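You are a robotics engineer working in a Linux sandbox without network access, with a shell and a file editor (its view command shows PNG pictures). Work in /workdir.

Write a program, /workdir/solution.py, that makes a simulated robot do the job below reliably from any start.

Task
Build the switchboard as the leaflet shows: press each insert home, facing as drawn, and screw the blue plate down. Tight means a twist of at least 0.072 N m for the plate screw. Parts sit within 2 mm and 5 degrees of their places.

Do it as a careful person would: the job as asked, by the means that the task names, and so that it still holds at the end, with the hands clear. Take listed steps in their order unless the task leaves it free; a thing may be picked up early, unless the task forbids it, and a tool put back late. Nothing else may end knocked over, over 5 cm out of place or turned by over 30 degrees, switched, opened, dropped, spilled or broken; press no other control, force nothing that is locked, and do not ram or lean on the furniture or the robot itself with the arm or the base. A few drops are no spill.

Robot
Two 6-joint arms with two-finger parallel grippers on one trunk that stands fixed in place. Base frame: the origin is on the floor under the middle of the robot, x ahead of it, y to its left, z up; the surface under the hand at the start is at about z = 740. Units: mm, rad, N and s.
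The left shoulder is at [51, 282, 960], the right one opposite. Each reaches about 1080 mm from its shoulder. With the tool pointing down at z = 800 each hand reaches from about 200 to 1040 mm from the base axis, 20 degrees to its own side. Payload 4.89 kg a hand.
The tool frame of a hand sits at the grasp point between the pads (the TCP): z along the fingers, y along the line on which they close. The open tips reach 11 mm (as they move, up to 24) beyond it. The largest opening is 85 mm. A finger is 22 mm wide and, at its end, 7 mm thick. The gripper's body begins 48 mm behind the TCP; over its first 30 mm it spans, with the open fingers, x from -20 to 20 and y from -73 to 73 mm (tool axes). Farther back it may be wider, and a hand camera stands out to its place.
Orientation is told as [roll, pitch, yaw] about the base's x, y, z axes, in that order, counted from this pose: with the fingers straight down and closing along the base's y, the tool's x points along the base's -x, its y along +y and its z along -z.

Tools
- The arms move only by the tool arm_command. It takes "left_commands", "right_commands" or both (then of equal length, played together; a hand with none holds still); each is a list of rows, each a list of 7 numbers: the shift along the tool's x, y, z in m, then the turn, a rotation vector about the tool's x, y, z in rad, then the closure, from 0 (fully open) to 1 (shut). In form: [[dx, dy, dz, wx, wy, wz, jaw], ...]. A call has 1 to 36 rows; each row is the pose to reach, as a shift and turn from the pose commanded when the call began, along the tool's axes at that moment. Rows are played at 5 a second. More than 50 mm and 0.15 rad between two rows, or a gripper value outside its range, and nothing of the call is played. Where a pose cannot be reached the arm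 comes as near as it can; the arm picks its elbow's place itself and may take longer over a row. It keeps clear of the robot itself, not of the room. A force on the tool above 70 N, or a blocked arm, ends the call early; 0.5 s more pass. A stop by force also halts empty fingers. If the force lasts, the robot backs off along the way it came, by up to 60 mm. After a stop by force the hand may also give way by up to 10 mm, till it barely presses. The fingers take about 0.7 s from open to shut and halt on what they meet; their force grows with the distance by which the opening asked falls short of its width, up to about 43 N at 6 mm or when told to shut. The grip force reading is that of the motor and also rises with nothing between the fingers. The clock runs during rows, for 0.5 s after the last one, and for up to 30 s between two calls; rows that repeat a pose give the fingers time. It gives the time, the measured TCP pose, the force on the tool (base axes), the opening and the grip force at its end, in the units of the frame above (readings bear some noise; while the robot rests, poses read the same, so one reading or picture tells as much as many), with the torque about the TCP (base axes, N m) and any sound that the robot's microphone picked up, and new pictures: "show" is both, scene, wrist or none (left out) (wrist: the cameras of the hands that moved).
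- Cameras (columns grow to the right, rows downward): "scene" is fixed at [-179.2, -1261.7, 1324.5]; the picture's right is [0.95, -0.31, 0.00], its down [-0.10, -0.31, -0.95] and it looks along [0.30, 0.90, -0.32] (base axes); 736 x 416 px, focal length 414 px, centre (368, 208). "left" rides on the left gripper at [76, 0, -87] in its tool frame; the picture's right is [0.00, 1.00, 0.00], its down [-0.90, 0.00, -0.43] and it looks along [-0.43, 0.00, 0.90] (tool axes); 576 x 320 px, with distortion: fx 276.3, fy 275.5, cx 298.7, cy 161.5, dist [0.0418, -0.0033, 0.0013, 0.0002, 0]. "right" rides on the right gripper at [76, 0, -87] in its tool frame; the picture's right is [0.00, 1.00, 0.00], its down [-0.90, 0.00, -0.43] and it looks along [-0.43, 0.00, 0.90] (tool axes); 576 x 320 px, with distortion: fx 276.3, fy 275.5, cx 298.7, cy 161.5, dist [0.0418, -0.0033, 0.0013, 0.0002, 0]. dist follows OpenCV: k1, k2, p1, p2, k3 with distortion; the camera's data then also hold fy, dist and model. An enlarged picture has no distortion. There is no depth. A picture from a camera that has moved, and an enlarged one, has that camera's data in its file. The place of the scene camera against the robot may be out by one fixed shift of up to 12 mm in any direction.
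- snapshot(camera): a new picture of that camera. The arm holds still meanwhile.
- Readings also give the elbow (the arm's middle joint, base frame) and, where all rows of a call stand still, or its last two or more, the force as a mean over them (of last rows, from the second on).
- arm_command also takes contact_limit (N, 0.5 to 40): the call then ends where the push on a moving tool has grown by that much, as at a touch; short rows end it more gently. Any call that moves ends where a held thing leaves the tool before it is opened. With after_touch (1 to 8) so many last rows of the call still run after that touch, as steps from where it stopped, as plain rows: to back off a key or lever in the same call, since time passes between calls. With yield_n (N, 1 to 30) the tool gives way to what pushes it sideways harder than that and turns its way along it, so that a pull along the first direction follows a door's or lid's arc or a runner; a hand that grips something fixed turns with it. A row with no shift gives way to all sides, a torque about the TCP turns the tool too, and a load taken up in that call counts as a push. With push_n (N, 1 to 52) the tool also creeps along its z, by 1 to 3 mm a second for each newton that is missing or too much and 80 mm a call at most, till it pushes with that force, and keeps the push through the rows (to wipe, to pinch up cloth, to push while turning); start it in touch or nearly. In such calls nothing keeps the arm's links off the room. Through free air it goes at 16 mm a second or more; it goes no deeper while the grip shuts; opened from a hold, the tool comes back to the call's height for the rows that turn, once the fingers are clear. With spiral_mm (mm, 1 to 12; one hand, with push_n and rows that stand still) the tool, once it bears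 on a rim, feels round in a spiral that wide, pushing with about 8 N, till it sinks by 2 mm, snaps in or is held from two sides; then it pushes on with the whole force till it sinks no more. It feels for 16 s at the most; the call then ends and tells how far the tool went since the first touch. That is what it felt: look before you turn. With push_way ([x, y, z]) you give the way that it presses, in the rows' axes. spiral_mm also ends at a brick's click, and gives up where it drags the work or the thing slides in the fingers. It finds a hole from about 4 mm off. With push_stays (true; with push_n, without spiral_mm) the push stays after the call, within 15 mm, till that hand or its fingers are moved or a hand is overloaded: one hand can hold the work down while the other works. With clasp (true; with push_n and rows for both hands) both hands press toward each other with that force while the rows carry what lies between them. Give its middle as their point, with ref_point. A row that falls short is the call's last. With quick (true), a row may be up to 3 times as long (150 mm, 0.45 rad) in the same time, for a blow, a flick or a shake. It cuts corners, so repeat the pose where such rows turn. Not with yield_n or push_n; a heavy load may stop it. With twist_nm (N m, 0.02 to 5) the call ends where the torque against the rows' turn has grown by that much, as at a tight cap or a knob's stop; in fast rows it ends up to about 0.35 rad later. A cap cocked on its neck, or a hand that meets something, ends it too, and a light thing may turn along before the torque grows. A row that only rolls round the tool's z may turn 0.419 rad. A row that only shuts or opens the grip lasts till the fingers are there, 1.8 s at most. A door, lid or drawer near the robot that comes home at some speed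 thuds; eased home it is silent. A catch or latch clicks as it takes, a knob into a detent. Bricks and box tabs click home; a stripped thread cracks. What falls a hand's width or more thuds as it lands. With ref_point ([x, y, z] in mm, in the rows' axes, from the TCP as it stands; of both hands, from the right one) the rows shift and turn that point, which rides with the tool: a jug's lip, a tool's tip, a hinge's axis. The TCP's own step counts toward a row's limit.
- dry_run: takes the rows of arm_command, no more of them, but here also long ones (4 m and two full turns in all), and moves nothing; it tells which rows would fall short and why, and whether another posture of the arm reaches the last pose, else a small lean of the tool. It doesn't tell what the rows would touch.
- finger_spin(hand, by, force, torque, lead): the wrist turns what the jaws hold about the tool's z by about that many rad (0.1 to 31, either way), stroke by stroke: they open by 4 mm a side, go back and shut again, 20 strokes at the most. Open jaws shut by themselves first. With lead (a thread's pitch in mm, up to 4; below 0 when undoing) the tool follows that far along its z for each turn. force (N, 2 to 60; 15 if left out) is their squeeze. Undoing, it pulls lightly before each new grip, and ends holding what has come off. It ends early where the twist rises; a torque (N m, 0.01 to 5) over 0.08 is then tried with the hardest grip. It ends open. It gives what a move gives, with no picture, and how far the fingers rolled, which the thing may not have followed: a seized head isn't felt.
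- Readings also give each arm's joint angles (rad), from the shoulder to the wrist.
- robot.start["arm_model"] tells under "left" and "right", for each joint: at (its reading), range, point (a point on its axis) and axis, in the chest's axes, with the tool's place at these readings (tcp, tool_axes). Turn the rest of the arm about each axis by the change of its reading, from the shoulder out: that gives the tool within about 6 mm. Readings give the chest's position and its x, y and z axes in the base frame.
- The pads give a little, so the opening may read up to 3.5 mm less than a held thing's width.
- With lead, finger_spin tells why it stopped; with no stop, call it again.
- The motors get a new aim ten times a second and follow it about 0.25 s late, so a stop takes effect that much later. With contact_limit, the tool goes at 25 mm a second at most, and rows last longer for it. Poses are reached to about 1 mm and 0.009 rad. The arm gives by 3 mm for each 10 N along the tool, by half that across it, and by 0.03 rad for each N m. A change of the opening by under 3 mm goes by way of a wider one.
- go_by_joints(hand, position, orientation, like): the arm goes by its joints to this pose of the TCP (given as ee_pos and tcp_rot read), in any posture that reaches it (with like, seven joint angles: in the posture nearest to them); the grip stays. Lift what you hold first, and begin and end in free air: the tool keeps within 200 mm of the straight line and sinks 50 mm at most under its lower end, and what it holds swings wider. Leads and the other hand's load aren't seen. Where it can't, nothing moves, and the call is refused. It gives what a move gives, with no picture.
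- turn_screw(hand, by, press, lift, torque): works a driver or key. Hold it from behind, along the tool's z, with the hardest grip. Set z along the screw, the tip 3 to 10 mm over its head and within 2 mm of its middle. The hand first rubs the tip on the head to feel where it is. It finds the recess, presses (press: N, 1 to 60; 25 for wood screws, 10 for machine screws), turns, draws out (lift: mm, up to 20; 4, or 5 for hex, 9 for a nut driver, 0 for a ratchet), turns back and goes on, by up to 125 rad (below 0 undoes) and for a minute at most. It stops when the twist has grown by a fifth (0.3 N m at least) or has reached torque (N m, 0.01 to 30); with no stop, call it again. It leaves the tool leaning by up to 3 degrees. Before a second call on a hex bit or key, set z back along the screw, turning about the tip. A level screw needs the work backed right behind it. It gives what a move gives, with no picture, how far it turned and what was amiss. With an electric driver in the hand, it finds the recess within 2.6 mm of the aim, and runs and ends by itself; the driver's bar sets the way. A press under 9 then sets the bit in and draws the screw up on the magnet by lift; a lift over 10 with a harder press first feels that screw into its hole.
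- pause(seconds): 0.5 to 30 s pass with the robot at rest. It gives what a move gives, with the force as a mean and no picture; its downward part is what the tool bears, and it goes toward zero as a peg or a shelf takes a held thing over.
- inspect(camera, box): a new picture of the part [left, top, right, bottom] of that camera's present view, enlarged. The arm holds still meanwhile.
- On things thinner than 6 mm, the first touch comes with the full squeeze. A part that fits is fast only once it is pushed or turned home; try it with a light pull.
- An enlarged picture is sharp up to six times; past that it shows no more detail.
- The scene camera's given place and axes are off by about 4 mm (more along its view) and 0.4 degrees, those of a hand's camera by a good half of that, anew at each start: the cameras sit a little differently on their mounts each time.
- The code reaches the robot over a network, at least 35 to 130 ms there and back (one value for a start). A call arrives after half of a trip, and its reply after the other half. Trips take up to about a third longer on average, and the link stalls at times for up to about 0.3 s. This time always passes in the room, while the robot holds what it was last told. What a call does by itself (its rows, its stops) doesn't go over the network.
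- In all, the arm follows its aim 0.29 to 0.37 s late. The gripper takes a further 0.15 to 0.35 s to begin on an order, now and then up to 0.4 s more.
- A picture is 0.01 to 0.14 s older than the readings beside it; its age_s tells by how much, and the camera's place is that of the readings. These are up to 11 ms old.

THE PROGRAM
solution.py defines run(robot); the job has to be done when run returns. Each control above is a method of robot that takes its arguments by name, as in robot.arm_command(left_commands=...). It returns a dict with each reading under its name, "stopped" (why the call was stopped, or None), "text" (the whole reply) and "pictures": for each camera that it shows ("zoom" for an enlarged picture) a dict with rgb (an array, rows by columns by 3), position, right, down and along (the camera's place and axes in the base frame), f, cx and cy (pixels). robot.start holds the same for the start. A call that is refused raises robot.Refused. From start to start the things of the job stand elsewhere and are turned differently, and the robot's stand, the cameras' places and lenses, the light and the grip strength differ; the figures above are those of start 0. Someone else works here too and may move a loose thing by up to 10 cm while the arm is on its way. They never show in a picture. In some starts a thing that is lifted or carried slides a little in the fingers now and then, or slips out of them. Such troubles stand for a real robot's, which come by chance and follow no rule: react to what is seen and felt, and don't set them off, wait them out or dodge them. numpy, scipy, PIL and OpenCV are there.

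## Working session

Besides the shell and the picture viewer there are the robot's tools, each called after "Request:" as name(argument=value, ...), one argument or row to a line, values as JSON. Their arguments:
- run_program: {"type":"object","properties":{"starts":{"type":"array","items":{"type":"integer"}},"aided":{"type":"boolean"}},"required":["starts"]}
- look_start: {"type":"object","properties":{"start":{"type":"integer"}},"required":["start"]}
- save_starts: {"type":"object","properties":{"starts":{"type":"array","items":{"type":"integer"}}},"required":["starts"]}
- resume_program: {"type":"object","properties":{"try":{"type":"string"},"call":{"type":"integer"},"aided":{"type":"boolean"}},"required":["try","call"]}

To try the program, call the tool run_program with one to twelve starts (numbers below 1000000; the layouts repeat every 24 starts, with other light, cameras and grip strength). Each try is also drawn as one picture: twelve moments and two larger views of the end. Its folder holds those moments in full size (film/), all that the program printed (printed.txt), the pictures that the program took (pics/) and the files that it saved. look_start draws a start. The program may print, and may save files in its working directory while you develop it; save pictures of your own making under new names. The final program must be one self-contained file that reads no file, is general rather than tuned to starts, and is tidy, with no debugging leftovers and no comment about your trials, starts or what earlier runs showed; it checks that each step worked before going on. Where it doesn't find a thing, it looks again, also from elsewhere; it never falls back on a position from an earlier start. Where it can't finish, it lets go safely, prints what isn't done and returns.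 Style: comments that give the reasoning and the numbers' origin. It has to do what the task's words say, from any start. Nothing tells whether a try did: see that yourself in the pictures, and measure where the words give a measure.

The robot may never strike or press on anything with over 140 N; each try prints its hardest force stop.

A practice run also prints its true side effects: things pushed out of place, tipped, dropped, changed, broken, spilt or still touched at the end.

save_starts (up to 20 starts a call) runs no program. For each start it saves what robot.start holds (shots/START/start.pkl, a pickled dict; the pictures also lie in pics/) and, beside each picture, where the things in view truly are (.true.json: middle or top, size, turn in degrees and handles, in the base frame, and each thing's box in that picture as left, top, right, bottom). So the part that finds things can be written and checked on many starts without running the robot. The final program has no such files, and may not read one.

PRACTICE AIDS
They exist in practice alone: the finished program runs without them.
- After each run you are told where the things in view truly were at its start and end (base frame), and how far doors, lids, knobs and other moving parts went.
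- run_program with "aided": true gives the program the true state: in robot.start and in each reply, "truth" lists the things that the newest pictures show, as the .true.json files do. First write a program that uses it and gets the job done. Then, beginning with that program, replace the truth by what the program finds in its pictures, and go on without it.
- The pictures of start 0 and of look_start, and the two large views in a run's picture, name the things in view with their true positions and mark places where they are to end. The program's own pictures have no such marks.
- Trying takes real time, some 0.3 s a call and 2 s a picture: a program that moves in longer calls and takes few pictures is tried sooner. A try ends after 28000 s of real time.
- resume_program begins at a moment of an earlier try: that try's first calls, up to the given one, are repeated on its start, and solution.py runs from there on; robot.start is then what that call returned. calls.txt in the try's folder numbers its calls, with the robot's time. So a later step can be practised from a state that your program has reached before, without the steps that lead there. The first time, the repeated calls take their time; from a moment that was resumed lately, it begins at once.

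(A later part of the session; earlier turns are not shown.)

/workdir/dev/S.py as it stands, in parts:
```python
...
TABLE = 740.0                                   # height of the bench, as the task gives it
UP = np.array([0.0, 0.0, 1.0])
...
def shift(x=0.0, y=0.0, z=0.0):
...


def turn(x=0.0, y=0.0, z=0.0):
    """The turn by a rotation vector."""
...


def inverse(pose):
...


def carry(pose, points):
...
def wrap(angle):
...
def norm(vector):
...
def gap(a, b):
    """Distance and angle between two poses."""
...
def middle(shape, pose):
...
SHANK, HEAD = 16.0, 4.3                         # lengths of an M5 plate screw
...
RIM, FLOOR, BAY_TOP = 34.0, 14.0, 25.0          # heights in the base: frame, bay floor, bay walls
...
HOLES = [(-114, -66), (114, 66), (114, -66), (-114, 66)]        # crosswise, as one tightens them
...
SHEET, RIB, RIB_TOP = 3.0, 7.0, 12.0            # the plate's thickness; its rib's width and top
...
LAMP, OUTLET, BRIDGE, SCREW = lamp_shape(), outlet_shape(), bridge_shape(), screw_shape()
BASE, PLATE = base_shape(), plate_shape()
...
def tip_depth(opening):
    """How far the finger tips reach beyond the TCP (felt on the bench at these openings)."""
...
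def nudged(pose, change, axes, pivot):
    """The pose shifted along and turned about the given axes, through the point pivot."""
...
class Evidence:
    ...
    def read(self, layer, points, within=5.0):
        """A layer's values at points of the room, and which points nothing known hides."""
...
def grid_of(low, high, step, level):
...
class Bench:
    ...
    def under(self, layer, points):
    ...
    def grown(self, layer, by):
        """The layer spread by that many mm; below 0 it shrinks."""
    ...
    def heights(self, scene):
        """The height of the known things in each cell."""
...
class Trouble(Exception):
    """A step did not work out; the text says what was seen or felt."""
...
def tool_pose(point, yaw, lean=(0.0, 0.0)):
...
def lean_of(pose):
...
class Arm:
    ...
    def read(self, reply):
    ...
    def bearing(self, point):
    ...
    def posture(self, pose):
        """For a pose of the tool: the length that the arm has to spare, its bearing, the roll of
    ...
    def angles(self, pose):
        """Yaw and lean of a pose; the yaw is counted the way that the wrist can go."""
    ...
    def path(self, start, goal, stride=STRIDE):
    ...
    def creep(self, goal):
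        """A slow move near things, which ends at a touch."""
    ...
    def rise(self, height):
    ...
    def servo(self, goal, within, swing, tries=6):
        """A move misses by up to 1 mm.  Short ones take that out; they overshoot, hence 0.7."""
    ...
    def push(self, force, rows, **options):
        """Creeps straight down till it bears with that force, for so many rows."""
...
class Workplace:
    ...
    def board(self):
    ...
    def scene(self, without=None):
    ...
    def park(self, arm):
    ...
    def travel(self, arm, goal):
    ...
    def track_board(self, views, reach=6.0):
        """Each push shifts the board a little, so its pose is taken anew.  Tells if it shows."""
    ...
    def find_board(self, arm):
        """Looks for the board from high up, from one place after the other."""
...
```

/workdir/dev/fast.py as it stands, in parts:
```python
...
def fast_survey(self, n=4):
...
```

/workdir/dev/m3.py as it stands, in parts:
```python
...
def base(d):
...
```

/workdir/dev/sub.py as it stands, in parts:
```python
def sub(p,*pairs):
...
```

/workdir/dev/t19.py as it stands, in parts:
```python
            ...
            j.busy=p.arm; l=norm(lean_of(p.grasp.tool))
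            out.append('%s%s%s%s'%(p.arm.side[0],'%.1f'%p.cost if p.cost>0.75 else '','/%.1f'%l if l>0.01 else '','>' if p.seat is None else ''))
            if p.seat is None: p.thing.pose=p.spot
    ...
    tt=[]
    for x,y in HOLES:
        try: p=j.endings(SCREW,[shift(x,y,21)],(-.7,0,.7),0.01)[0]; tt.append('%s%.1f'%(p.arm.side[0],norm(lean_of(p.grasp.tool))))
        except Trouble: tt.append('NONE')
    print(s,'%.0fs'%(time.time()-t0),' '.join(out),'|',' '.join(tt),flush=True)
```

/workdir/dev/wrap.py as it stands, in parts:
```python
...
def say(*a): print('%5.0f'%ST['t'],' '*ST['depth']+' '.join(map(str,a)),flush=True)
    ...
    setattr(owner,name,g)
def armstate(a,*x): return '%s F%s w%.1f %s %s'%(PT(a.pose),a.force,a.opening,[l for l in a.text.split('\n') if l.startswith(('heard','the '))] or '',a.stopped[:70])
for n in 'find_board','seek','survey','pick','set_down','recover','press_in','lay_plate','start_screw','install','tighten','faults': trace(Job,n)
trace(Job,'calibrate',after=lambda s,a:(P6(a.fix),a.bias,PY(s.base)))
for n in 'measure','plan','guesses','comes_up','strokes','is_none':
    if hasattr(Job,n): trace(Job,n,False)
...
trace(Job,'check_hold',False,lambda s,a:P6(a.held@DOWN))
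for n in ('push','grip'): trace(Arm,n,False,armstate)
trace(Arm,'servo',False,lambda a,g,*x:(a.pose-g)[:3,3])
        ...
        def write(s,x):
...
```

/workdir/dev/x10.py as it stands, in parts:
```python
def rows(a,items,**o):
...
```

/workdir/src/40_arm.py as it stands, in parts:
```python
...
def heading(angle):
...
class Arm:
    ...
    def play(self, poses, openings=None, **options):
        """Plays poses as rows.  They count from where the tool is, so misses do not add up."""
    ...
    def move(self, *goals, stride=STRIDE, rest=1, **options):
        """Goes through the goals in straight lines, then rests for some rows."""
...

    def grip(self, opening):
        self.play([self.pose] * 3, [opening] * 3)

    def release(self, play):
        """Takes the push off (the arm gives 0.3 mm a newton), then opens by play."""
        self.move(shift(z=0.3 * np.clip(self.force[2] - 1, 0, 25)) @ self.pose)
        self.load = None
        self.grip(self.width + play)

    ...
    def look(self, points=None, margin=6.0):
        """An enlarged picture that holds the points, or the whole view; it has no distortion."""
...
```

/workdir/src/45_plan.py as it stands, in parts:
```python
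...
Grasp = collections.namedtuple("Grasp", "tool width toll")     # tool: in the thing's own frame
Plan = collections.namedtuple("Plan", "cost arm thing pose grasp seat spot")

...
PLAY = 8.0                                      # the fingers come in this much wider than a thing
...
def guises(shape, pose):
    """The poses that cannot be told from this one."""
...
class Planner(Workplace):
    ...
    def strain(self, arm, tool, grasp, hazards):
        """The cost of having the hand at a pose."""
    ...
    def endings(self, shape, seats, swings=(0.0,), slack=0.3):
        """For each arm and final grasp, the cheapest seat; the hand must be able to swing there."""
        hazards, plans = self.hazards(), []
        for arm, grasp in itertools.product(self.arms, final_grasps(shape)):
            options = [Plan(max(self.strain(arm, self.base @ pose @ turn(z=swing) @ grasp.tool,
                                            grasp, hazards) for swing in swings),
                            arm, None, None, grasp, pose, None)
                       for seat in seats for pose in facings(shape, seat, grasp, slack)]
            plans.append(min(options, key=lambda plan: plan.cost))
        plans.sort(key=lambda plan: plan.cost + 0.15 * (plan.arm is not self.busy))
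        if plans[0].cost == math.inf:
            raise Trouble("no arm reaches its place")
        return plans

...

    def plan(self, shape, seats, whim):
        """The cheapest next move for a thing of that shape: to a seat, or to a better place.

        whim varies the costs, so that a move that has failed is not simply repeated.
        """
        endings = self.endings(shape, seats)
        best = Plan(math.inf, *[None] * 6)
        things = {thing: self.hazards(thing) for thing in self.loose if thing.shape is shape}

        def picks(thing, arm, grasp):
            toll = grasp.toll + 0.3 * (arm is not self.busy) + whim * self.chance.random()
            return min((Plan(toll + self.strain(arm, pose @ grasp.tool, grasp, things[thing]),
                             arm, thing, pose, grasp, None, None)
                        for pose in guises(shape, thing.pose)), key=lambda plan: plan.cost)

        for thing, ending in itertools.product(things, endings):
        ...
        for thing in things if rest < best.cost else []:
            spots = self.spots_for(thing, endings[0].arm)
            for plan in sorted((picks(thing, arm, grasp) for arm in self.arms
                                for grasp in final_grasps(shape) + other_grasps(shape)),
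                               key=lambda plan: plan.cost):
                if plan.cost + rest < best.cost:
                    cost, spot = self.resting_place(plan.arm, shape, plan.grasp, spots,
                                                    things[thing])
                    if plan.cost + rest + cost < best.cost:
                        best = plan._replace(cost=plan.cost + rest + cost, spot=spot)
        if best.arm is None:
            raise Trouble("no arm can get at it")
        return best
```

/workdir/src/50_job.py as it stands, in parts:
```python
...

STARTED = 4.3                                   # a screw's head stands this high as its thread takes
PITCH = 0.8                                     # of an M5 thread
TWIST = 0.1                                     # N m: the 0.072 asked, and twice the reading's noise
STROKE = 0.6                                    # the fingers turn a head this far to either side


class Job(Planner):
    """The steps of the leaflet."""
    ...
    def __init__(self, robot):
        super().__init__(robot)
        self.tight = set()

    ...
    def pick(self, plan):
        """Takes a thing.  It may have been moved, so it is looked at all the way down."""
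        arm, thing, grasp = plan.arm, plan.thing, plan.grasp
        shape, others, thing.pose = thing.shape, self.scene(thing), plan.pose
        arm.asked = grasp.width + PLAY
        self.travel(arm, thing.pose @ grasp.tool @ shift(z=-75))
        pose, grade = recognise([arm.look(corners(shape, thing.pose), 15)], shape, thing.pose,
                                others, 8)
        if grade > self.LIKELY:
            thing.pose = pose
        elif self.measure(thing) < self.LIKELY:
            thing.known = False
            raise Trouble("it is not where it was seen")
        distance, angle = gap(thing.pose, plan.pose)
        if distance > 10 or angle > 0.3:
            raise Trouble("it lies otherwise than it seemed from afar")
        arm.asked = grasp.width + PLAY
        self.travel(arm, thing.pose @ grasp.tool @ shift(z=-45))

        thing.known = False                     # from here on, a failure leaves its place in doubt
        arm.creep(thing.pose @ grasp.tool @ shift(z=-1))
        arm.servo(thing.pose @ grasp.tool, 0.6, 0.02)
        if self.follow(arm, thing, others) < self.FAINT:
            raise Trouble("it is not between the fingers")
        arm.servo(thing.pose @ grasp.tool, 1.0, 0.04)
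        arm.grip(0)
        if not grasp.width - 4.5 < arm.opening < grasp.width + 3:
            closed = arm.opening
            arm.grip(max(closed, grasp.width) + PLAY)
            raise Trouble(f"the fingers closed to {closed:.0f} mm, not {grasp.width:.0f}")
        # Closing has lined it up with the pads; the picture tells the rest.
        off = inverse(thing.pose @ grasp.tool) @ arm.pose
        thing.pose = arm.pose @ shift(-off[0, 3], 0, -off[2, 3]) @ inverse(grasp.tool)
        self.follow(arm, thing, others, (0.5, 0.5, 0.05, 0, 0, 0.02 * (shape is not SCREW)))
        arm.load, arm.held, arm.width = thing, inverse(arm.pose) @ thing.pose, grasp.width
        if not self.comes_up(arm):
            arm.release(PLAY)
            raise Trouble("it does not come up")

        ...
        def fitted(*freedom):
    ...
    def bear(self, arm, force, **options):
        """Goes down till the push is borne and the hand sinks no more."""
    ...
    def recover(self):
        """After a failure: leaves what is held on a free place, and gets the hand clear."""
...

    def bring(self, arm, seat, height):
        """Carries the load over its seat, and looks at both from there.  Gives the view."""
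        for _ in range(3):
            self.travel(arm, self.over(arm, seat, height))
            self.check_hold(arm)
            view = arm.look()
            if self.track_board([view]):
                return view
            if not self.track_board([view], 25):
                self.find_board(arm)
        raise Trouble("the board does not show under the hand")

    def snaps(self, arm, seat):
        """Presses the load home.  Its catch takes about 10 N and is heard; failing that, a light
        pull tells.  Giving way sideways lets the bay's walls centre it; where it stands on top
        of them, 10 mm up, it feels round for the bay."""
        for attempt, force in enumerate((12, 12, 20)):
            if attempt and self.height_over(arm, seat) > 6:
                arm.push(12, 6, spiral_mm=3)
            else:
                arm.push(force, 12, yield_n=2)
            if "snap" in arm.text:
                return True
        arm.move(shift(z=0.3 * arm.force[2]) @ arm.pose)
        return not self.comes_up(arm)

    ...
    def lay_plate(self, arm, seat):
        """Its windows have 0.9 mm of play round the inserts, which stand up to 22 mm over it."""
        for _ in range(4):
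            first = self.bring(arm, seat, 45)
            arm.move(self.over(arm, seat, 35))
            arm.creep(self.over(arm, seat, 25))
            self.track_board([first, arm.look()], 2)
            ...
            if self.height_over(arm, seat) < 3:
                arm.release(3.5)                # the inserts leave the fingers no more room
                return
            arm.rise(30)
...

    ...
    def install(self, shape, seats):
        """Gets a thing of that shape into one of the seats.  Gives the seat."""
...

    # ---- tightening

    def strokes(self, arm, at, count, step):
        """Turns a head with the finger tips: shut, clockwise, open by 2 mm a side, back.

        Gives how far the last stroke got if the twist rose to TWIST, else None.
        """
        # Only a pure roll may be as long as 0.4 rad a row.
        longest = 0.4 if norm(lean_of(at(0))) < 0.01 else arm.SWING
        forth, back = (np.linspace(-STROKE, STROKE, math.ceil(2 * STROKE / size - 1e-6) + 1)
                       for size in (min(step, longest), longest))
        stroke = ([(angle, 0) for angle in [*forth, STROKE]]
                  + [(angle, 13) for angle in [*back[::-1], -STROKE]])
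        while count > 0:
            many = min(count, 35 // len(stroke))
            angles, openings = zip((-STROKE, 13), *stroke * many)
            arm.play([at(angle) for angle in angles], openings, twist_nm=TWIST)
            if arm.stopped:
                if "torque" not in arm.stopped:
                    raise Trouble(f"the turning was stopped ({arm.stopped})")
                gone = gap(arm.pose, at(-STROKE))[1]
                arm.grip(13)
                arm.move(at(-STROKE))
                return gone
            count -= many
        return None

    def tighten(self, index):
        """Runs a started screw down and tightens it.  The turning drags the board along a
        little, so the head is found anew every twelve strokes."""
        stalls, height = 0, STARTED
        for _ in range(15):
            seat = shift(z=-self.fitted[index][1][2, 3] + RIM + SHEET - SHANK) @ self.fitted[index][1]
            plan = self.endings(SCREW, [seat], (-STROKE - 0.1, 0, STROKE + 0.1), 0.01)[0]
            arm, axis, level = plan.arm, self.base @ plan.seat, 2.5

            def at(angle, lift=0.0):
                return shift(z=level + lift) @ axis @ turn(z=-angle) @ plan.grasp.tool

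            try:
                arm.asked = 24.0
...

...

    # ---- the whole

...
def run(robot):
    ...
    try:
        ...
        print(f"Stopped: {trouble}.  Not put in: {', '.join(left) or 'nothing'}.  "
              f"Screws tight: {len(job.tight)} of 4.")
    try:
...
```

```bash
cd /workdir; cp src/50_job.py dev/old50.py; python3 - <<'E'
import sys; sys.path.insert(0,'dev')
from sub import sub
s=open('src/50_job.py').read()
a=s.index("    # ---- tightening"); b=s.index("    # ---- the whole")
new='''    # ---- tightening

    def wind_back(self, arm, top):
        """Lifts the finger tips 4 mm over a head's top and rolls them to a stroke's start."""
        pose = tool_pose(top + (4 + tip_depth(0)) * UP, arm.angles(arm.pose)[0])
        angle = arm.posture(pose)[2] - STROKE / 2
        arm.roll(shift(z=arm.GIVE * max(arm.force[2], 0)) @ pose, 2, angle, 0.4)
        return pose @ turn(z=angle)

    def wring(self, arm, top):
        """A stroke with the heavy push.  Tells whether the screw bore TWIST from its start."""
        arm.servo(self.wind_back(arm, top), 0.4, 0.1)
        arm.push(HEAVY, 14)
        start = arm.pose
        arm.roll(start, 0, STROKE - 1, 0.1, push_n=HEAVY, twist_nm=TWIST)
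        gone = gap(start, arm.pose)[1]
        if not arm.stopped:
            return False
        if "torque" not in arm.stopped:
            raise Trouble(f"the turning was stopped ({arm.stopped})")
        arm.roll(arm.pose, 8, 1.0, 0.07, push_n=HEAVY)          # on, till the tips slip
        return gone < 0.35

    def tighten(self, index):
        """Runs a started screw down and tightens it, with the shut finger tips pressed on its
        head.  A pinch has too little hold on a head that is down, and too little room.

        The turning drags the board along a little, so it is looked at after every few strokes.
        """
        height = STARTED
        seat = shift(*self.fitted[index][1][:2, 3], SEATED)
        for _ in range(14):
            top = carry(self.base @ seat, (SHANK + HEAD) * UP)
            arm = min(self.arms, key=lambda arm: max(norm((top - arm.foot)[:2]), 860)
                      - 5 * (arm is self.busy))
            try:
                arm.asked = 0.0
                self.travel(arm, tool_pose(top + 55 * UP, arm.bearing(top)))
                if not self.sees_board(arm):
                    continue
                top = carry(self.base @ seat, (SHANK + HEAD) * UP)
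                arm.creep(tool_pose(top + (STARTED + 4 + tip_depth(0)) * UP, arm.bearing(top)))
                # A light stroke takes it 0.38 mm down; the last two such are left to heavy ones.
                heavy, tight = height < 0.8, False
                for _ in range(2 if heavy else 5):
                    if heavy:
                        tight = tight or self.wring(arm, top + height * UP)
                    elif height >= 0.8:
                        self.wind_back(arm, top + height * UP)
                        arm.roll(arm.pose, 5, STROKE, 0.4, push_n=LIGHT)
                        height = arm.pose[2, 3] - tip_depth(0) - top[2]
                arm.rise(25)
            except Trouble as trouble:
                print(f"Tightening a screw: {trouble}; trying again.")
                arm.rise(25)
                continue
            if tight:
                self.fitted[index] = SCREW, seat
                self.tight += 1
                return
        raise Trouble("a screw did not come tight")

'''
s=s[:a]+new+s[b:]
open('src/50_job.py','w').write(s)
E
cat dev/sub.py dev/skip.py dev/mk.sh
```

```text
def sub(p,*pairs):
    s=open(p).read()
    for a,b in zip(pairs[::2],pairs[1::2]):
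        assert s.count(a)==1,(p,a,s.count(a)); s=s.replace(a,b)
    open(p,'w').write(s)

# ---- dev: skip the inserts
INSERTS_ALL = INSERTS
def _build(self):
    self.survey()
    self.install(PLATE, [shift(z=RIM)])
    seats = [shift(x, y, RIM + SHEET - SHANK) for x, y in HOLES]
    free = list(seats)
    while free:
        used = self.install(SCREW, free)
        free = [seat for seat in free if gap(seat, used)[0] > 1]
    for seat in seats:
        self.tighten(min(range(len(self.fitted)), key=lambda k: gap(self.fitted[k][1], seat)[0]))
    for index in self.faults():
        print(f"Not done: the {self.fitted[index][0].name} does not show as home.")
Job.build=_build
#!/bin/bash
# usage: mk.sh [extra files]; builds solution.py from src plus extras, and dev/S.py for offline use
cd /workdir; cat src/*.py "$@" > solution.py; cat src/*.py dev/dbg.py > dev/S.py; python3 -m py_compile solution.py
```

```bash
cd /workdir; python3 - <<'E'
import sys; sys.path.insert(0,'dev')
from sub import sub
s=open('src/50_job.py').read()
a=s.index("    # ---- tightening"); b=s.index("    # ---- the whole")
new='''    # ---- tightening

    def draw_board_near(self, arm):
        """With the hand on the plate's rib, slides the board over bare bench till upright
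        fingers reach all four holes.  Of straight ways up to 200 mm it takes the best."""
        lengths = np.arange(0, 201, 10.0)[:, None]
        ways = lengths[..., None] * [[*heading(k * math.pi / 12), 0] for k in range(24)]
        loose = self.bench.grown(self.bench.heights(self.scene()[len(self.board()):]), 8)
        taken = (self.bench.clutter > TABLE) + 5 * (loose > TABLE)
        sole = grid_of(-BASE.size / 2 - 3, BASE.size / 2 + 3, 4, 0).reshape(-1, 3)
        for _ in range(3):
            holes = carry(self.base, np.c_[HOLES, np.zeros(4)]) + ways[:, :, None]
            far = np.min([np.linalg.norm((holes - each.foot)[..., :2], axis=3)
                          for each in self.arms], 0)
            hits = self.bench.under(taken, carry(self.base, sole) + ways[:, :, None]).sum(2)
            costs = (np.maximum(far - (UPRIGHT_REACH - 20), 0).sum(2) + 0.05 * lengths
                     + 2 * np.maximum.accumulate(hits))
            way = ways.reshape(-1, 3)[costs.argmin()]
            if far[0].max() < UPRIGHT_REACH or not way.any():
                return
            self.base = shift(*way) @ self.base
            arm.move(shift(*way) @ arm.pose, stride=5.0, rest=2, contact_limit=25.0)

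    def over_head(self, seat):
        """Brings shut, upright fingers over a screw.  Gives the arm and the point to start from,
        which has their tips 3 mm over a head that is only started."""
        for _ in range(3):
            point = self.base[:3, 3] + self.base[:3, :3] @ seat[:3, 3]
            arm = min(self.arms, key=lambda arm: max(norm((point - arm.foot)[:2]), 860)
                      - 5 * (arm is self.busy))
            arm.asked, rise = 0.0, SHANK + HEAD + STARTED + 3 + tip_depth(0)
            self.travel(arm, tool_pose(point + (rise + 30) * UP, arm.bearing(point)))
            if self.sight_board(arm):
                point = carry(self.base @ seat, rise * UP)
                arm.creep(tool_pose(point, arm.bearing(point)))
                return arm, point
        raise Trouble("the board does not show under the hand")

    def wind_back(self, arm, point):
        """Lifts the fingers to that point and rolls them to where a stroke starts."""
        pose = tool_pose(point, arm.angles(arm.pose)[0])
        angle = arm.posture(pose)[2] - STROKE / 2
        arm.roll(shift(z=arm.give()) @ pose, 2, angle, 0.4)
        return pose @ turn(z=angle)

    def wring(self, arm, point):
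        """A stroke with the heavy push.  Tells whether the screw bore TWIST from the start."""
        arm.servo(self.wind_back(arm, point), 0.4, 0.1)
        arm.push(HEAVY, 16)
        start = arm.pose
        arm.roll(start, 0, STROKE - 1, 0.1, push_n=HEAVY, twist_nm=TWIST)
        if not arm.stopped:
            return False
        if "torque" not in arm.stopped:
            raise Trouble(f"the turning was stopped ({arm.stopped})")
        gone = gap(start, arm.pose)[1]
        arm.roll(arm.pose, 8, 1.0, 0.07, push_n=HEAVY)          # on, till the tips slip
        return gone < 0.35

    def tighten(self, index):
        """Runs a started screw down and tightens it, with the shut finger tips pressed on its
        head: a pinch finds too little hold on a head that is down, and too little room.

        The turning drags the board along a little, so it is looked at between the strokes.
        """
        seat = shift(*self.fitted[index][1][:2, 3], SEATED)
        strokes = math.ceil((STARTED + 0.5) / PITCH * 2 * math.pi / STROKE)
        for _ in range(16):
            try:
                arm, point = self.over_head(seat)
                tight = not strokes and self.wring(arm, point)
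                for _ in range(min(strokes, 5)):
                    self.wind_back(arm, point)
                    arm.roll(arm.pose, 6, STROKE, 0.4, push_n=LIGHT)
                    strokes -= 1
                height = arm.pose[2, 3] - point[2] + STARTED + 3
                arm.rise(25 + arm.give())
                if tight and height > 1.5:
                    raise Trouble(f"it binds {height:.1f} mm over the plate")
            except Trouble as trouble:
                print(f"Tightening a screw: {trouble}; trying again.")
                self.recover()
                continue
            if tight:
                self.fitted[index] = SCREW, seat
                self.tight += 1
                return
        raise Trouble("a screw did not come tight")

'''
s=s[:a]+new+s[b:]
open('src/50_job.py','w').write(s)
sub('src/50_job.py',
'''STARTED = 4.3                                   # a screw's head stands this high as its thread takes
PITCH = 0.8                                     # of an M5 thread
TWIST = 0.1                                     # N m: the 0.072 asked, and twice the reading's noise
STROKE = 0.6                                    # the fingers turn a head this far to either side
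''','''SEATED = RIM + SHEET - SHANK                    # the height of a screw's tip when it is down
STARTED = 4.8                                   # it stands this much higher as its thread takes
PITCH = 0.8                                     # of an M5 thread
STROKE = 3.0                                    # a call turns by less than half a turn
TWIST = 0.09                                    # N m: the 0.072 asked, and the reading's noise
# Pressed on a head, the pads pass on 0.002 N m for each newton before they slip.  So the
# heaviest push that the robot has gives 0.11 N m: enough, and too little to harm the thread.
LIGHT, HEAVY = 10.0, 52.0
UPRIGHT_REACH = 905.0                           # from an arm's foot, with 15 mm to spare
''',
"self.tight = set()","self.tight = 0",
"{len(job.tight)}","{job.tight}",
'''    def bring(self, arm, seat, height):
''','''    def sight_board(self, arm):
        """Takes the board's pose from where the hand is.  Gives the view, or None if the board
        was not close to where it had been."""
        view = arm.look()
        if self.track_board([view]):
            return view
        if not self.track_board([view], 25):
            self.find_board(arm)
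        return None

    def bring(self, arm, seat, height):
''',
'''            view = arm.look()
            if self.track_board([view]):
                return view
            if not self.track_board([view], 25):
                self.find_board(arm)
        raise''','''            view = self.sight_board(arm)
            if view:
                return view
        raise''',
"arm.move(shift(z=0.3 * arm.force[2]) @ arm.pose)","arm.move(shift(z=arm.give()) @ arm.pose)",
'''                arm.release(3.5)                # the inserts leave the fingers no more room
''','''                arm.load = None
                try:
                    self.draw_board_near(arm)
                except Trouble as trouble:
                    print(f"Sliding the board nearer: {trouble}.")
                arm.release(3.5)                # the inserts leave the fingers no more room
''',
"seats = [shift(x, y, RIM + SHEET - SHANK) for x, y in HOLES]\n        free = list(seats)\n","free = [shift(x, y, SEATED) for x, y in HOLES]\n",
'''        for seat in seats:
            self.tighten(min(range(len(self.fitted)), key=lambda k: gap(self.fitted[k][1], seat)[0]))
''','''        # Tightening works the board outward, so the farthest screw comes first.
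        spots = {index: (self.base @ seat)[:3, 3]
                 for index, (shape, seat) in enumerate(self.fitted) if shape is SCREW}
        for index in sorted(spots, key=lambda index: -min(norm(spots[index] - arm.foot)
                                                          for arm in self.arms)):
            self.tighten(index)
''')
sub('src/40_arm.py','''    def grip(self, opening):''','''    def roll(self, start, rest, angle, step, **options):
        """Rests at a pose for some rows, then rolls round the tool's z in rows of that step."""
        angles = np.linspace(0, angle, math.ceil(abs(angle) / step) + 1)[1:]
        self.play([start] * rest + [start @ turn(z=part) for part in angles], **options)

    def give(self):
        """How far the arm's aim lies under the tool: it gives 0.3 mm for each newton."""
        return 0.3 * max(self.force[2] - 1, 0)

    def grip(self, opening):''',
'''        """Takes the push off (the arm gives 0.3 mm a newton), then opens by play."""
        self.move(shift(z=0.3 * np.clip(self.force[2] - 1, 0, 25)) @ self.pose)
''','''        """Takes the push off, then opens by play."""
        self.move(shift(z=self.give()) @ self.pose)
''')
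sub('src/50_job.py',"point = self.base[:3, 3] + self.base[:3, :3] @ seat[:3, 3]","point = (self.base @ seat)[:3, 3]")
E
grep -n "slack\|swings" src/*.py
```

```text
src/30_vision.py:191:        slack = max(0.5, edges[0].reach / 5)
src/30_vision.py:195:            weighted = slopes.T * weight / (1 + (miss / slack) ** 2)
src/45_plan.py:61:def facings(shape, seat, grasp, slack):
src/45_plan.py:73:                else abs(tool[:2, 1] @ heading(outward)) < slack):
src/45_plan.py:102:    def endings(self, shape, seats, swings=(0.0,), slack=0.3):
src/45_plan.py:107:                                            grasp, hazards) for swing in swings),
src/45_plan.py:109:                       for seat in seats for pose in facings(shape, seat, grasp, slack)]
```

```bash
cd /workdir; python3 - <<'E'
import sys; sys.path.insert(0,'dev')
from sub import sub
sub('src/45_plan.py',
'''Plan = collections.namedtuple("Plan", "cost arm thing pose grasp seat spot")''',
'''Plan = collections.namedtuple("Plan", "cost arm grasp seat thing pose skew spot",
                              defaults=[None] * 7)''',
"def facings(shape, seat, grasp, slack):","def facings(shape, seat, grasp):",
"@ heading(outward)) < slack):","@ heading(outward)) < 0.3):",
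'''def facings(''','''def askew(shape, pose, angle):
    """The pose turned about the upright through the thing's middle."""
    return nudged(pose, np.array([0, 0, 0, 0, 0, angle]), np.eye(3), middle(shape, pose))


def facings(''',
'''    def endings(self, shape, seats, swings=(0.0,), slack=0.3):
        """For each arm and final grasp, the cheapest seat; the hand must be able to swing there."""''',
'''    def endings(self, shape, seats):
        """For each arm and final grasp, the cheapest seat."""''',
'''            options = [Plan(max(self.strain(arm, self.base @ pose @ turn(z=swing) @ grasp.tool,
                                            grasp, hazards) for swing in swings),
                            arm, None, None, grasp, pose, None)
                       for seat in seats for pose in facings(shape, seat, grasp, slack)]
''','''            options = [Plan(self.strain(arm, self.base @ pose @ grasp.tool, grasp, hazards),
                            arm, grasp, pose)
                       for seat in seats for pose in facings(shape, seat, grasp)]
''',
'''    def plan(self, shape, seats, whim):''','''    def plan(self, shape, seats, whim, skew=0.0):''',
'''        whim varies the costs, so that a move that has failed is not simply repeated.
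''','''        whim varies the costs, so that a move that has failed is not simply repeated.  At the
        edge of their reach the fingers come in askew, and turn the thing as they close.
''',
"best = Plan(math.inf, *[None] * 6)","best = Plan(math.inf)",
'''            return min((Plan(toll + self.strain(arm, pose @ grasp.tool, grasp, things[thing]),
                             arm, thing, pose, grasp, None, None)
                        for pose in guises(shape, thing.pose)), key=lambda plan: plan.cost)
''','''            return min((Plan(toll + self.strain(arm, askew(shape, pose, angle) @ grasp.tool, grasp,
                                                things[thing]),
                             arm, grasp, None, thing, pose, angle)
                        for pose in guises(shape, thing.pose) for angle in {skew, -skew}),
                       key=lambda plan: plan.cost)
''',
'''        if best.arm is None:
            raise Trouble("no arm can get at it")
        return best''','''        if best.arm:
            return best
        if skew > 0.4:
            raise Trouble("no arm can get at it")
        return self.plan(shape, seats, whim, skew + 0.15)''',
'''                    if plan.cost + rest + cost < best.cost:''','''                    if plan.cost + rest + cost < best.cost:''')
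sub('src/50_job.py',
'''        arm.asked = grasp.width + PLAY
        self.travel(arm, thing.pose @ grasp.tool @ shift(z=-75))
''','''        arm.asked = opening = grasp.width + PLAY + 40 * abs(plan.skew)

        def goal(back=0.0):
            return askew(shape, thing.pose, plan.skew) @ grasp.tool @ shift(z=-back)

        self.travel(arm, goal(75))
''',
'''        arm.asked = grasp.width + PLAY
        self.travel(arm, thing.pose @ grasp.tool @ shift(z=-45))
''','''        arm.asked = opening
        self.travel(arm, goal(45))
''',
'''        arm.creep(thing.pose @ grasp.tool @ shift(z=-1))
        arm.servo(thing.pose @ grasp.tool, 0.6, 0.02)''','''        arm.creep(goal(1))
        arm.servo(goal(), 0.6, 0.02)''',
"arm.servo(thing.pose @ grasp.tool, 1.0, 0.04)","arm.servo(goal(), 1.0, 0.04)",
"off = inverse(thing.pose @ grasp.tool) @ arm.pose","off = inverse(goal()) @ arm.pose")
sub('dev/t19.py','''    tt=[]
    for x,y in HOLES:
        try: p=j.endings(SCREW,[shift(x,y,21)],(-.7,0,.7),0.01)[0]; tt.append('%s%.1f'%(p.arm.side[0],norm(lean_of(p.grasp.tool))))
        except Trouble: tt.append('NONE')
''','    tt=[]\n',"'>' if p.seat is None else ''","('>' if p.seat is None else '')+('s%.2f'%p.skew if p.skew else '')")
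sub('dev/wrap.py',"for n in 'measure','plan','guesses','comes_up','strokes','is_none':","for n in 'measure','plan','guesses','comes_up','wring','over_head','draw_board_near':",
"for n in ('push','grip')","for n in ('push','grip','roll')",
"def armstate(a,*x): return '%s F%s w%.1f","def armstate(a,*x): return 'tq%.2f '%a.reply[a.side+'_ft_torque'][2]+'%s F%s w%.1f")
E
cat > dev/xd.py <<'E'

# ---- dev: tighten, then compare a pinch with the top press
def _build(self):
    self.park(self.arms[1]); fast_survey(self, 2)
    self.draw_board_near = lambda arm: None
    self.install(PLATE, [shift(z=RIM)])
    arm = self.arms[0]; robot = arm.robot
    free = sorted([shift(x, y, SEATED) for x, y in HOLES], key=lambda s: norm(((self.base @ s)[:3, 3] - arm.foot)[:2]))
    free = [s for s in free if norm(((self.base @ s)[:3, 3] - arm.foot)[:2]) < 914]
    for s in free[-1], free[0]: self.install(SCREW, [s])
    tq = lambda: arm.reply[arm.side + '_ft_torque'][2]
    def truth(seat):
        T = robot.snapshot(camera=arm.side)['truth']; p = (self.base @ seat)[:2, 3]
        b = [t['yaw'] for t in T if 'wooden' in t['name']]
        return [(t['centre'], t['yaw'], b) for t in T if t['name'] == 'plate screw' and norm(np.array(t['centre'][:2]) - p) < 12], p
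    def show_(seat, *w):
        arm.rise(20 + arm.give()); arm.grip(30); say('STATE', *w, *truth(seat))
    def pinch(seat, n):
        for k in range(n):
            a, point = self.over_head(seat); arm.asked = 13.0
            low = point - (STARTED + 3 + HEAD) * UP; y = arm.bearing(point); at = lambda an, l=0.0: tool_pose(low + (l + S['l']) * UP, y - an)
            arm.move(at(0, 12)); arm.creep(at(0, 3)); arm.servo(at(0, 2), 0.3, 0.05); self.bear(arm, 4)
            S['l'] += arm.pose[2, 3] - at(0)[2, 3] + 0.5; arm.move(at(0)); rows = []
            for _ in range(2):
                arm.move(at(-0.6)); arm.grip(0); arm.grip(0); row = []
                for j in range(8):
                    arm.play([at(-0.6 + 0.15 * j + 0.05 * i) for i in range(1, 4)]); row.append(tq())
                rows.append((round(np.mean(row[2:]), 3), arm.opening, arm.reply['right_finger_force'])); arm.grip(13)
            show_(seat, 'pinch', rows)
    S = dict(l=0.0)
    seat = self.fitted[1][1] @ shift(z=-STARTED)
    self.tighten(1); show_(seat, 'tightened'); pinch(seat, 1)
    seat = self.fitted[2][1] @ shift(z=-STARTED)
    def press(force, angle, fine=True):
        a, point = self.over_head(seat); arm.servo(self.wind_back(arm, point), 0.3, 0.1); arm.push(force, 16); row = []
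        for j in range(8): arm.roll(arm.pose, 0, angle / 8, 0.06, push_n=force); row.append(tq())
        show_(seat, 'press', force, round(np.mean(row[2:]), 3))
    press(52, 2.4)
    for _ in range(3):
        a, point = self.over_head(seat)
        for _ in range(5): self.wind_back(arm, point); arm.roll(arm.pose, 6, STROKE, 0.4, push_n=LIGHT)
        show_(seat, 'light')
    pinch(seat, 4)
    for force in 20, 30, 30, 40, 40, 52, 52: press(force, 1.6)
Job.build=_build
E
dev/mk.sh dev/wrap.py dev/fast.py dev/xd.py; python3 dev/t19.py 20 6
```

```text
20 15s l3.9> r1.2/0.2 l4.3/0.2> r l6.4/0.7> r r5.2/0.5> r r0.9/0.2 r/0.1 r r l2.9> r l2.8> r r0.8/0.2 r6.8/0.9>s0.30 r1.0/0.2 r r1.5/0.3 l2.7> r - - | 
6 5s r l1.3/0.2 r3.9/0.2> r r7.3/0.9>s0.15 r l4.6/0.3> l l l l r r/0.1 l1.4/0.2 l r r r - - | 
```

Request:
run_program(
  starts=[5,7,8,13],
  aided=true,
)

```text
start 5: the program ran to its end; ended at 586 s after 284 calls; force stops 0; side effects: none; picture: runs/025_start5/film.png
truly, at the start (base frame, mm): wooden switchboard base middle [805.0, -52.0, 757.0], turned -98.0 degrees; blue face plate middle [797.0, -284.0, 746.0], turned 2.0 degrees; three pin socket middle [978.0, 13.0, 755.0], turned -78.0 degrees; three pin socket middle [650.0, 407.0, 755.0], turned 23.0 degrees; three pin socket middle [786.0, 355.0, 755.0], turned 19.0 degrees; iron regulator middle [884.0, 131.0, 759.0], turned 68.0 degrees; fuse base middle [801.0, 184.0, 755.0], turned 147.0 degrees; red main switch middle [667.0, 170.0, 757.0], turned 75.0 degrees; cream switch middle [779.0, 434.0, 757.0], turned -121.0 degrees; cream switch middle [813.0, 125.0, 757.0], turned 70.0 degrees; cream switch middle [650.0, 332.0, 757.0], turned 130.0 degrees; green pilot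 lamp middle [662.0, 260.0, 756.0], turned 114.0 degrees; black charging outlet middle [947.0, 296.0, 755.0], turned -138.0 degrees; white fuse bridge middle [716.0, 188.0, 752.0], turned -9.0 degrees; plate screw middle [742.0, 139.0, 750.0], turned 0.0 degrees; plate screw middle [953.0, -45.0, 750.0], turned 64.0 degrees
truly, at the end (base frame, mm): wooden switchboard base middle [810.0, -46.0, 757.0], turned -101.0 degrees; blue face plate middle [810.0, -45.0, 780.0], turned -101.0 degrees; three pin socket middle [978.0, 13.0, 755.0], turned -78.0 degrees; three pin socket middle [650.0, 407.0, 755.0], turned 23.0 degrees; three pin socket middle [786.0, 355.0, 755.0], turned 19.0 degrees; iron regulator middle [884.0, 131.0, 759.0], turned 68.0 degrees; fuse base middle [801.0, 184.0, 755.0], turned 147.0 degrees; red main switch middle [667.0, 170.0, 757.0], turned 75.0 degrees; cream switch middle [779.0, 434.0, 757.0], turned -121.0 degrees; cream switch middle [785.0, 112.0, 757.0], turned 70.0 degrees; cream switch middle [650.0, 332.0, 757.0], turned 130.0 degrees; green pilot lamp middle [662.0, 260.0, 756.0], turned 114.0 degrees; black charging outlet middle [947.0, 296.0, 755.0], turned -138.0 degrees; white fuse bridge middle [716.0, 188.0, 752.0], turned -9.0 degrees; plate screw middle [767.0, 79.0, 771.0], turned -109.0 degrees; plate screw middle [953.0, -45.0, 750.0], turned 64.0 degrees
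557s real, 240 calls, 46 views
Tightening a screw: the right arm stopped short (); trying again.
Tightening a screw: the right arm stopped short (); trying again.
Tightening a screw: the right arm stopped short (); trying again.
Tightening a screw: the right arm stopped short (); trying again.
Tightening a screw: the right arm stopped short (); trying again.
Tightening a screw: the right arm stopped short (); trying again.
Tightening a screw: the right arm stopped short (); trying again.
Tightening a screw: the right arm stopped short (); trying again.
Tightening a screw: the right arm stopped short (); trying again.
Tightening a screw: the right arm stopped short (); trying again.
Tightening a screw: the right arm stopped short (); trying again.
Tightening a screw: the left arm stopped short (); trying again.

start 7: the program ran to its end; ended at 209 s after 108 calls; force stops 0; side effects: none; picture: runs/025_start7/film.png
truly, at the start (base frame, mm): wooden switchboard base middle [820.0, -154.0, 757.0], turned 88.0 degrees; blue face plate middle [783.0, -375.0, 746.0], turned -2.0 degrees; three pin socket middle [687.0, 82.0, 755.0], turned 59.0 degrees; three pin socket middle [860.0, 108.0, 755.0], turned -152.0 degrees; three pin socket middle [966.0, 0.0, 755.0], turned 19.0 degrees; iron regulator middle [809.0, 295.0, 759.0], turned -162.0 degrees; fuse base middle [805.0, 33.0, 755.0], turned 138.0 degrees; red main switch middle [628.0, -207.0, 757.0], turned 1.0 degrees; cream switch middle [686.0, -228.0, 757.0], turned 8.0 degrees; cream switch middle [963.0, -73.0, 757.0], turned -83.0 degrees; cream switch middle [823.0, 207.0, 757.0], turned -66.0 degrees; green pilot lamp middle [761.0, 144.0, 756.0], turned 172.0 degrees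; black charging outlet middle [711.0, 222.0, 755.0], turned -59.0 degrees; white fuse bridge middle [637.0, -55.0, 752.0], turned 10.0 degrees; plate screw middle [717.0, -172.0, 750.0], turned 27.0 degrees; plate screw middle [939.0, 114.0, 750.0], turned 54.0 degrees
truly, at the end (base frame, mm): wooden switchboard base middle [820.0, -154.0, 757.0], turned 88.0 degrees; blue face plate middle [820.0, -154.0, 780.0], turned 88.0 degrees; three pin socket middle [687.0, 82.0, 755.0], turned 59.0 degrees; three pin socket middle [860.0, 108.0, 755.0], turned -152.0 degrees; three pin socket middle [966.0, 0.0, 755.0], turned 19.0 degrees; iron regulator middle [809.0, 295.0, 759.0], turned -162.0 degrees; fuse base middle [805.0, 33.0, 755.0], turned 138.0 degrees; red main switch middle [628.0, -207.0, 757.0], turned 1.0 degrees; cream switch middle [686.0, -228.0, 757.0], turned 8.0 degrees; cream switch middle [963.0, -73.0, 757.0], turned -83.0 degrees; cream switch middle [823.0, 207.0, 757.0], turned -66.0 degrees; green pilot lamp middle [761.0, 144.0, 756.0], turned 172.0 degrees; black charging outlet middle [711.0, 222.0, 755.0], turned -59.0 degrees; white fuse bridge middle [637.0, -55.0, 752.0], turned 10.0 degrees; plate screw middle [890.0, -42.0, 776.0], turned 50.0 degrees; plate screw middle [939.0, 114.0, 750.0], turned 54.0 degrees
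202s real, 81 calls, 29 views
The screw: no arm can get at it; trying again.
The screw: no arm can get at it; trying again.
The screw: no arm can get at it; trying again.
The screw: no arm can get at it; trying again.
The screw: no arm can get at it; trying again.
The screw: no arm can get at it; trying again.
The screw: no arm can get at it; trying again.
The screw: no arm can get at it; trying again.
The screw: no arm can get at it; trying again.
The screw: no arm can get at it; trying again.
The screw: no arm can get at it; trying again.
The screw: no arm can get at it; trying again.

start 8: the program ran to its end; ended at 650 s after 312 calls; force stops 0; side effects: none; picture: runs/025_start8/film.png
truly, at the start (base frame, mm): wooden switchboard base middle [685.0, -190.0, 757.0], turned -91.0 degrees; blue face plate middle [645.0, -430.0, 746.0], turned 0.0 degrees; three pin socket middle [727.0, 32.0, 755.0], turned 166.0 degrees; three pin socket middle [780.0, 171.0, 755.0], turned 87.0 degrees; three pin socket middle [606.0, 291.0, 755.0], turned -4.0 degrees; iron regulator middle [597.0, 87.0, 759.0], turned 100.0 degrees; fuse base middle [622.0, 22.0, 755.0], turned 92.0 degrees; red main switch middle [838.0, 79.0, 757.0], turned 134.0 degrees; cream switch middle [878.0, 14.0, 757.0], turned -26.0 degrees; cream switch middle [929.0, 111.0, 757.0], turned -8.0 degrees; cream switch middle [641.0, 152.0, 757.0], turned -53.0 degrees; green pilot lamp middle [857.0, 278.0, 756.0], turned -91.0 degrees; black charging outlet middle [550.0, -272.0, 755.0], turned 108.0 degrees; white fuse bridge middle [493.0, 61.0, 752.0], turned -7.0 degrees; plate screw middle [579.0, -192.0, 750.0], turned 24.0 degrees; plate screw middle [790.0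, 20.0, 750.0], turned 151.0 degrees
truly, at the end (base frame, mm): wooden switchboard base middle [696.0, -179.0, 757.0], turned -95.0 degrees; blue face plate middle [697.0, -179.0, 780.0], turned -95.0 degrees; three pin socket middle [727.0, 32.0, 755.0], turned 166.0 degrees; three pin socket middle [780.0, 171.0, 755.0], turned 87.0 degrees; three pin socket middle [606.0, 291.0, 755.0], turned -4.0 degrees; iron regulator middle [597.0, 87.0, 759.0], turned 100.0 degrees; fuse base middle [622.0, 22.0, 755.0], turned 92.0 degrees; red main switch middle [838.0, 79.0, 757.0], turned 134.0 degrees; cream switch middle [878.0, 14.0, 757.0], turned -26.0 degrees; cream switch middle [929.0, 111.0, 757.0], turned -8.0 degrees; cream switch middle [641.0, 152.0, 757.0], turned -53.0 degrees; green pilot lamp middle [857.0, 278.0, 756.0], turned -91.0 degrees; black charging outlet middle [550.0, -272.0, 755.0], turned 108.0 degrees; white fuse bridge middle [493.0, 61.0, 752.0], turned -7.0 degrees; plate screw middle [579.0, -192.0, 750.0], turned 24.0 degrees; plate screw middle [771.0, -70.0, 771.0], turned 66.0 degrees
599s real, 266 calls, 48 views
Tightening a screw: the right arm stopped short (); trying again.
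Tightening a screw: the right arm stopped short (); trying again.
Tightening a screw: the right arm stopped short (); trying again.
Tightening a screw: the right arm stopped short (); trying again.
Tightening a screw: the right arm stopped short (); trying again.
Tightening a screw: the right arm stopped short (); trying again.
Tightening a screw: the right arm stopped short (); trying again.
Tightening a screw: the right arm stopped short (); trying again.
Tightening a screw: the right arm stopped short (); trying again.
Tightening a screw: the right arm stopped short (); trying again.
Tightening a screw: the right arm stopped short (); trying again.
Tightening a screw: the right arm stopped short (); trying again.

start 13: the program ran to its end; ended at 634 s after 302 calls; force stops 0; side effects: none; picture: runs/025_start13/film.png
truly, at the start (base frame, mm): wooden switchboard base middle [713.0, -236.0, 757.0], turned -92.0 degrees; blue face plate middle [695.0, -492.0, 746.0], turned -8.0 degrees; three pin socket middle [786.0, 99.0, 755.0], turned -56.0 degrees; three pin socket middle [835.0, 4.0, 755.0], turned 81.0 degrees; three pin socket middle [860.0, 217.0, 755.0], turned 110.0 degrees; iron regulator middle [625.0, -17.0, 759.0], turned -178.0 degrees; fuse base middle [815.0, -67.0, 755.0], turned -161.0 degrees; red main switch middle [630.0, 131.0, 757.0], turned -173.0 degrees; cream switch middle [986.0, 88.0, 757.0], turned 82.0 degrees; cream switch middle [902.0, -170.0, 757.0], turned 133.0 degrees; cream switch middle [866.0, 133.0, 757.0], turned -20.0 degrees; green pilot lamp middle [731.0, 22.0, 756.0], turned -125.0 degrees; black charging outlet middle [554.0, -28.0, 755.0], turned 170.0 degrees; white fuse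 bridge middle [715.0, 106.0, 752.0], turned 100.0 degrees; plate screw middle [571.0, 132.0, 750.0], turned 142.0 degrees; plate screw middle [606.0, -296.0, 750.0], turned -65.0 degrees
truly, at the end (base frame, mm): wooden switchboard base middle [726.0, -225.0, 757.0], turned -97.0 degrees; blue face plate middle [726.0, -225.0, 780.0], turned -97.0 degrees; three pin socket middle [786.0, 99.0, 755.0], turned -56.0 degrees; three pin socket middle [835.0, 4.0, 755.0], turned 81.0 degrees; three pin socket middle [860.0, 217.0, 755.0], turned 110.0 degrees; iron regulator middle [625.0, -17.0, 759.0], turned -178.0 degrees; fuse base middle [815.0, -67.0, 755.0], turned -161.0 degrees; red main switch middle [630.0, 131.0, 757.0], turned -173.0 degrees; cream switch middle [986.0, 88.0, 757.0], turned 82.0 degrees; cream switch middle [902.0, -170.0, 757.0], turned 133.0 degrees; cream switch middle [866.0, 133.0, 757.0], turned -20.0 degrees; green pilot lamp middle [731.0, 22.0, 756.0], turned -125.0 degrees; black charging outlet middle [554.0, -28.0, 755.0], turned 170.0 degrees; white fuse bridge middle [715.0, 106.0, 752.0], turned 100.0 degrees; plate screw middle [571.0, 132.0, 750.0], turned 142.0 degrees; plate screw middle [647.0, -331.0, 776.0], turned 74.0 degrees
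601s real, 256 calls, 48 views
Tightening a screw: the right arm stopped short (); trying again.
Tightening a screw: the right arm stopped short (); trying again.
Tightening a screw: the right arm stopped short (); trying again.
Tightening a screw: the right arm stopped short (); trying again.
Tightening a screw: the right arm stopped short (); trying again.
Tightening a screw: the right arm stopped short (); trying again.
Tightening a screw: the right arm stopped short (); trying again.
Tightening a screw: the right arm stopped short (); trying again.
Tightening a screw: the right arm stopped short (); trying again.
Tightening a screw: the right arm stopped short (); trying again.
Tightening a screw: the right arm stopped short (); trying again.
Tightening a screw: the right arm stopped short (); trying again.
```

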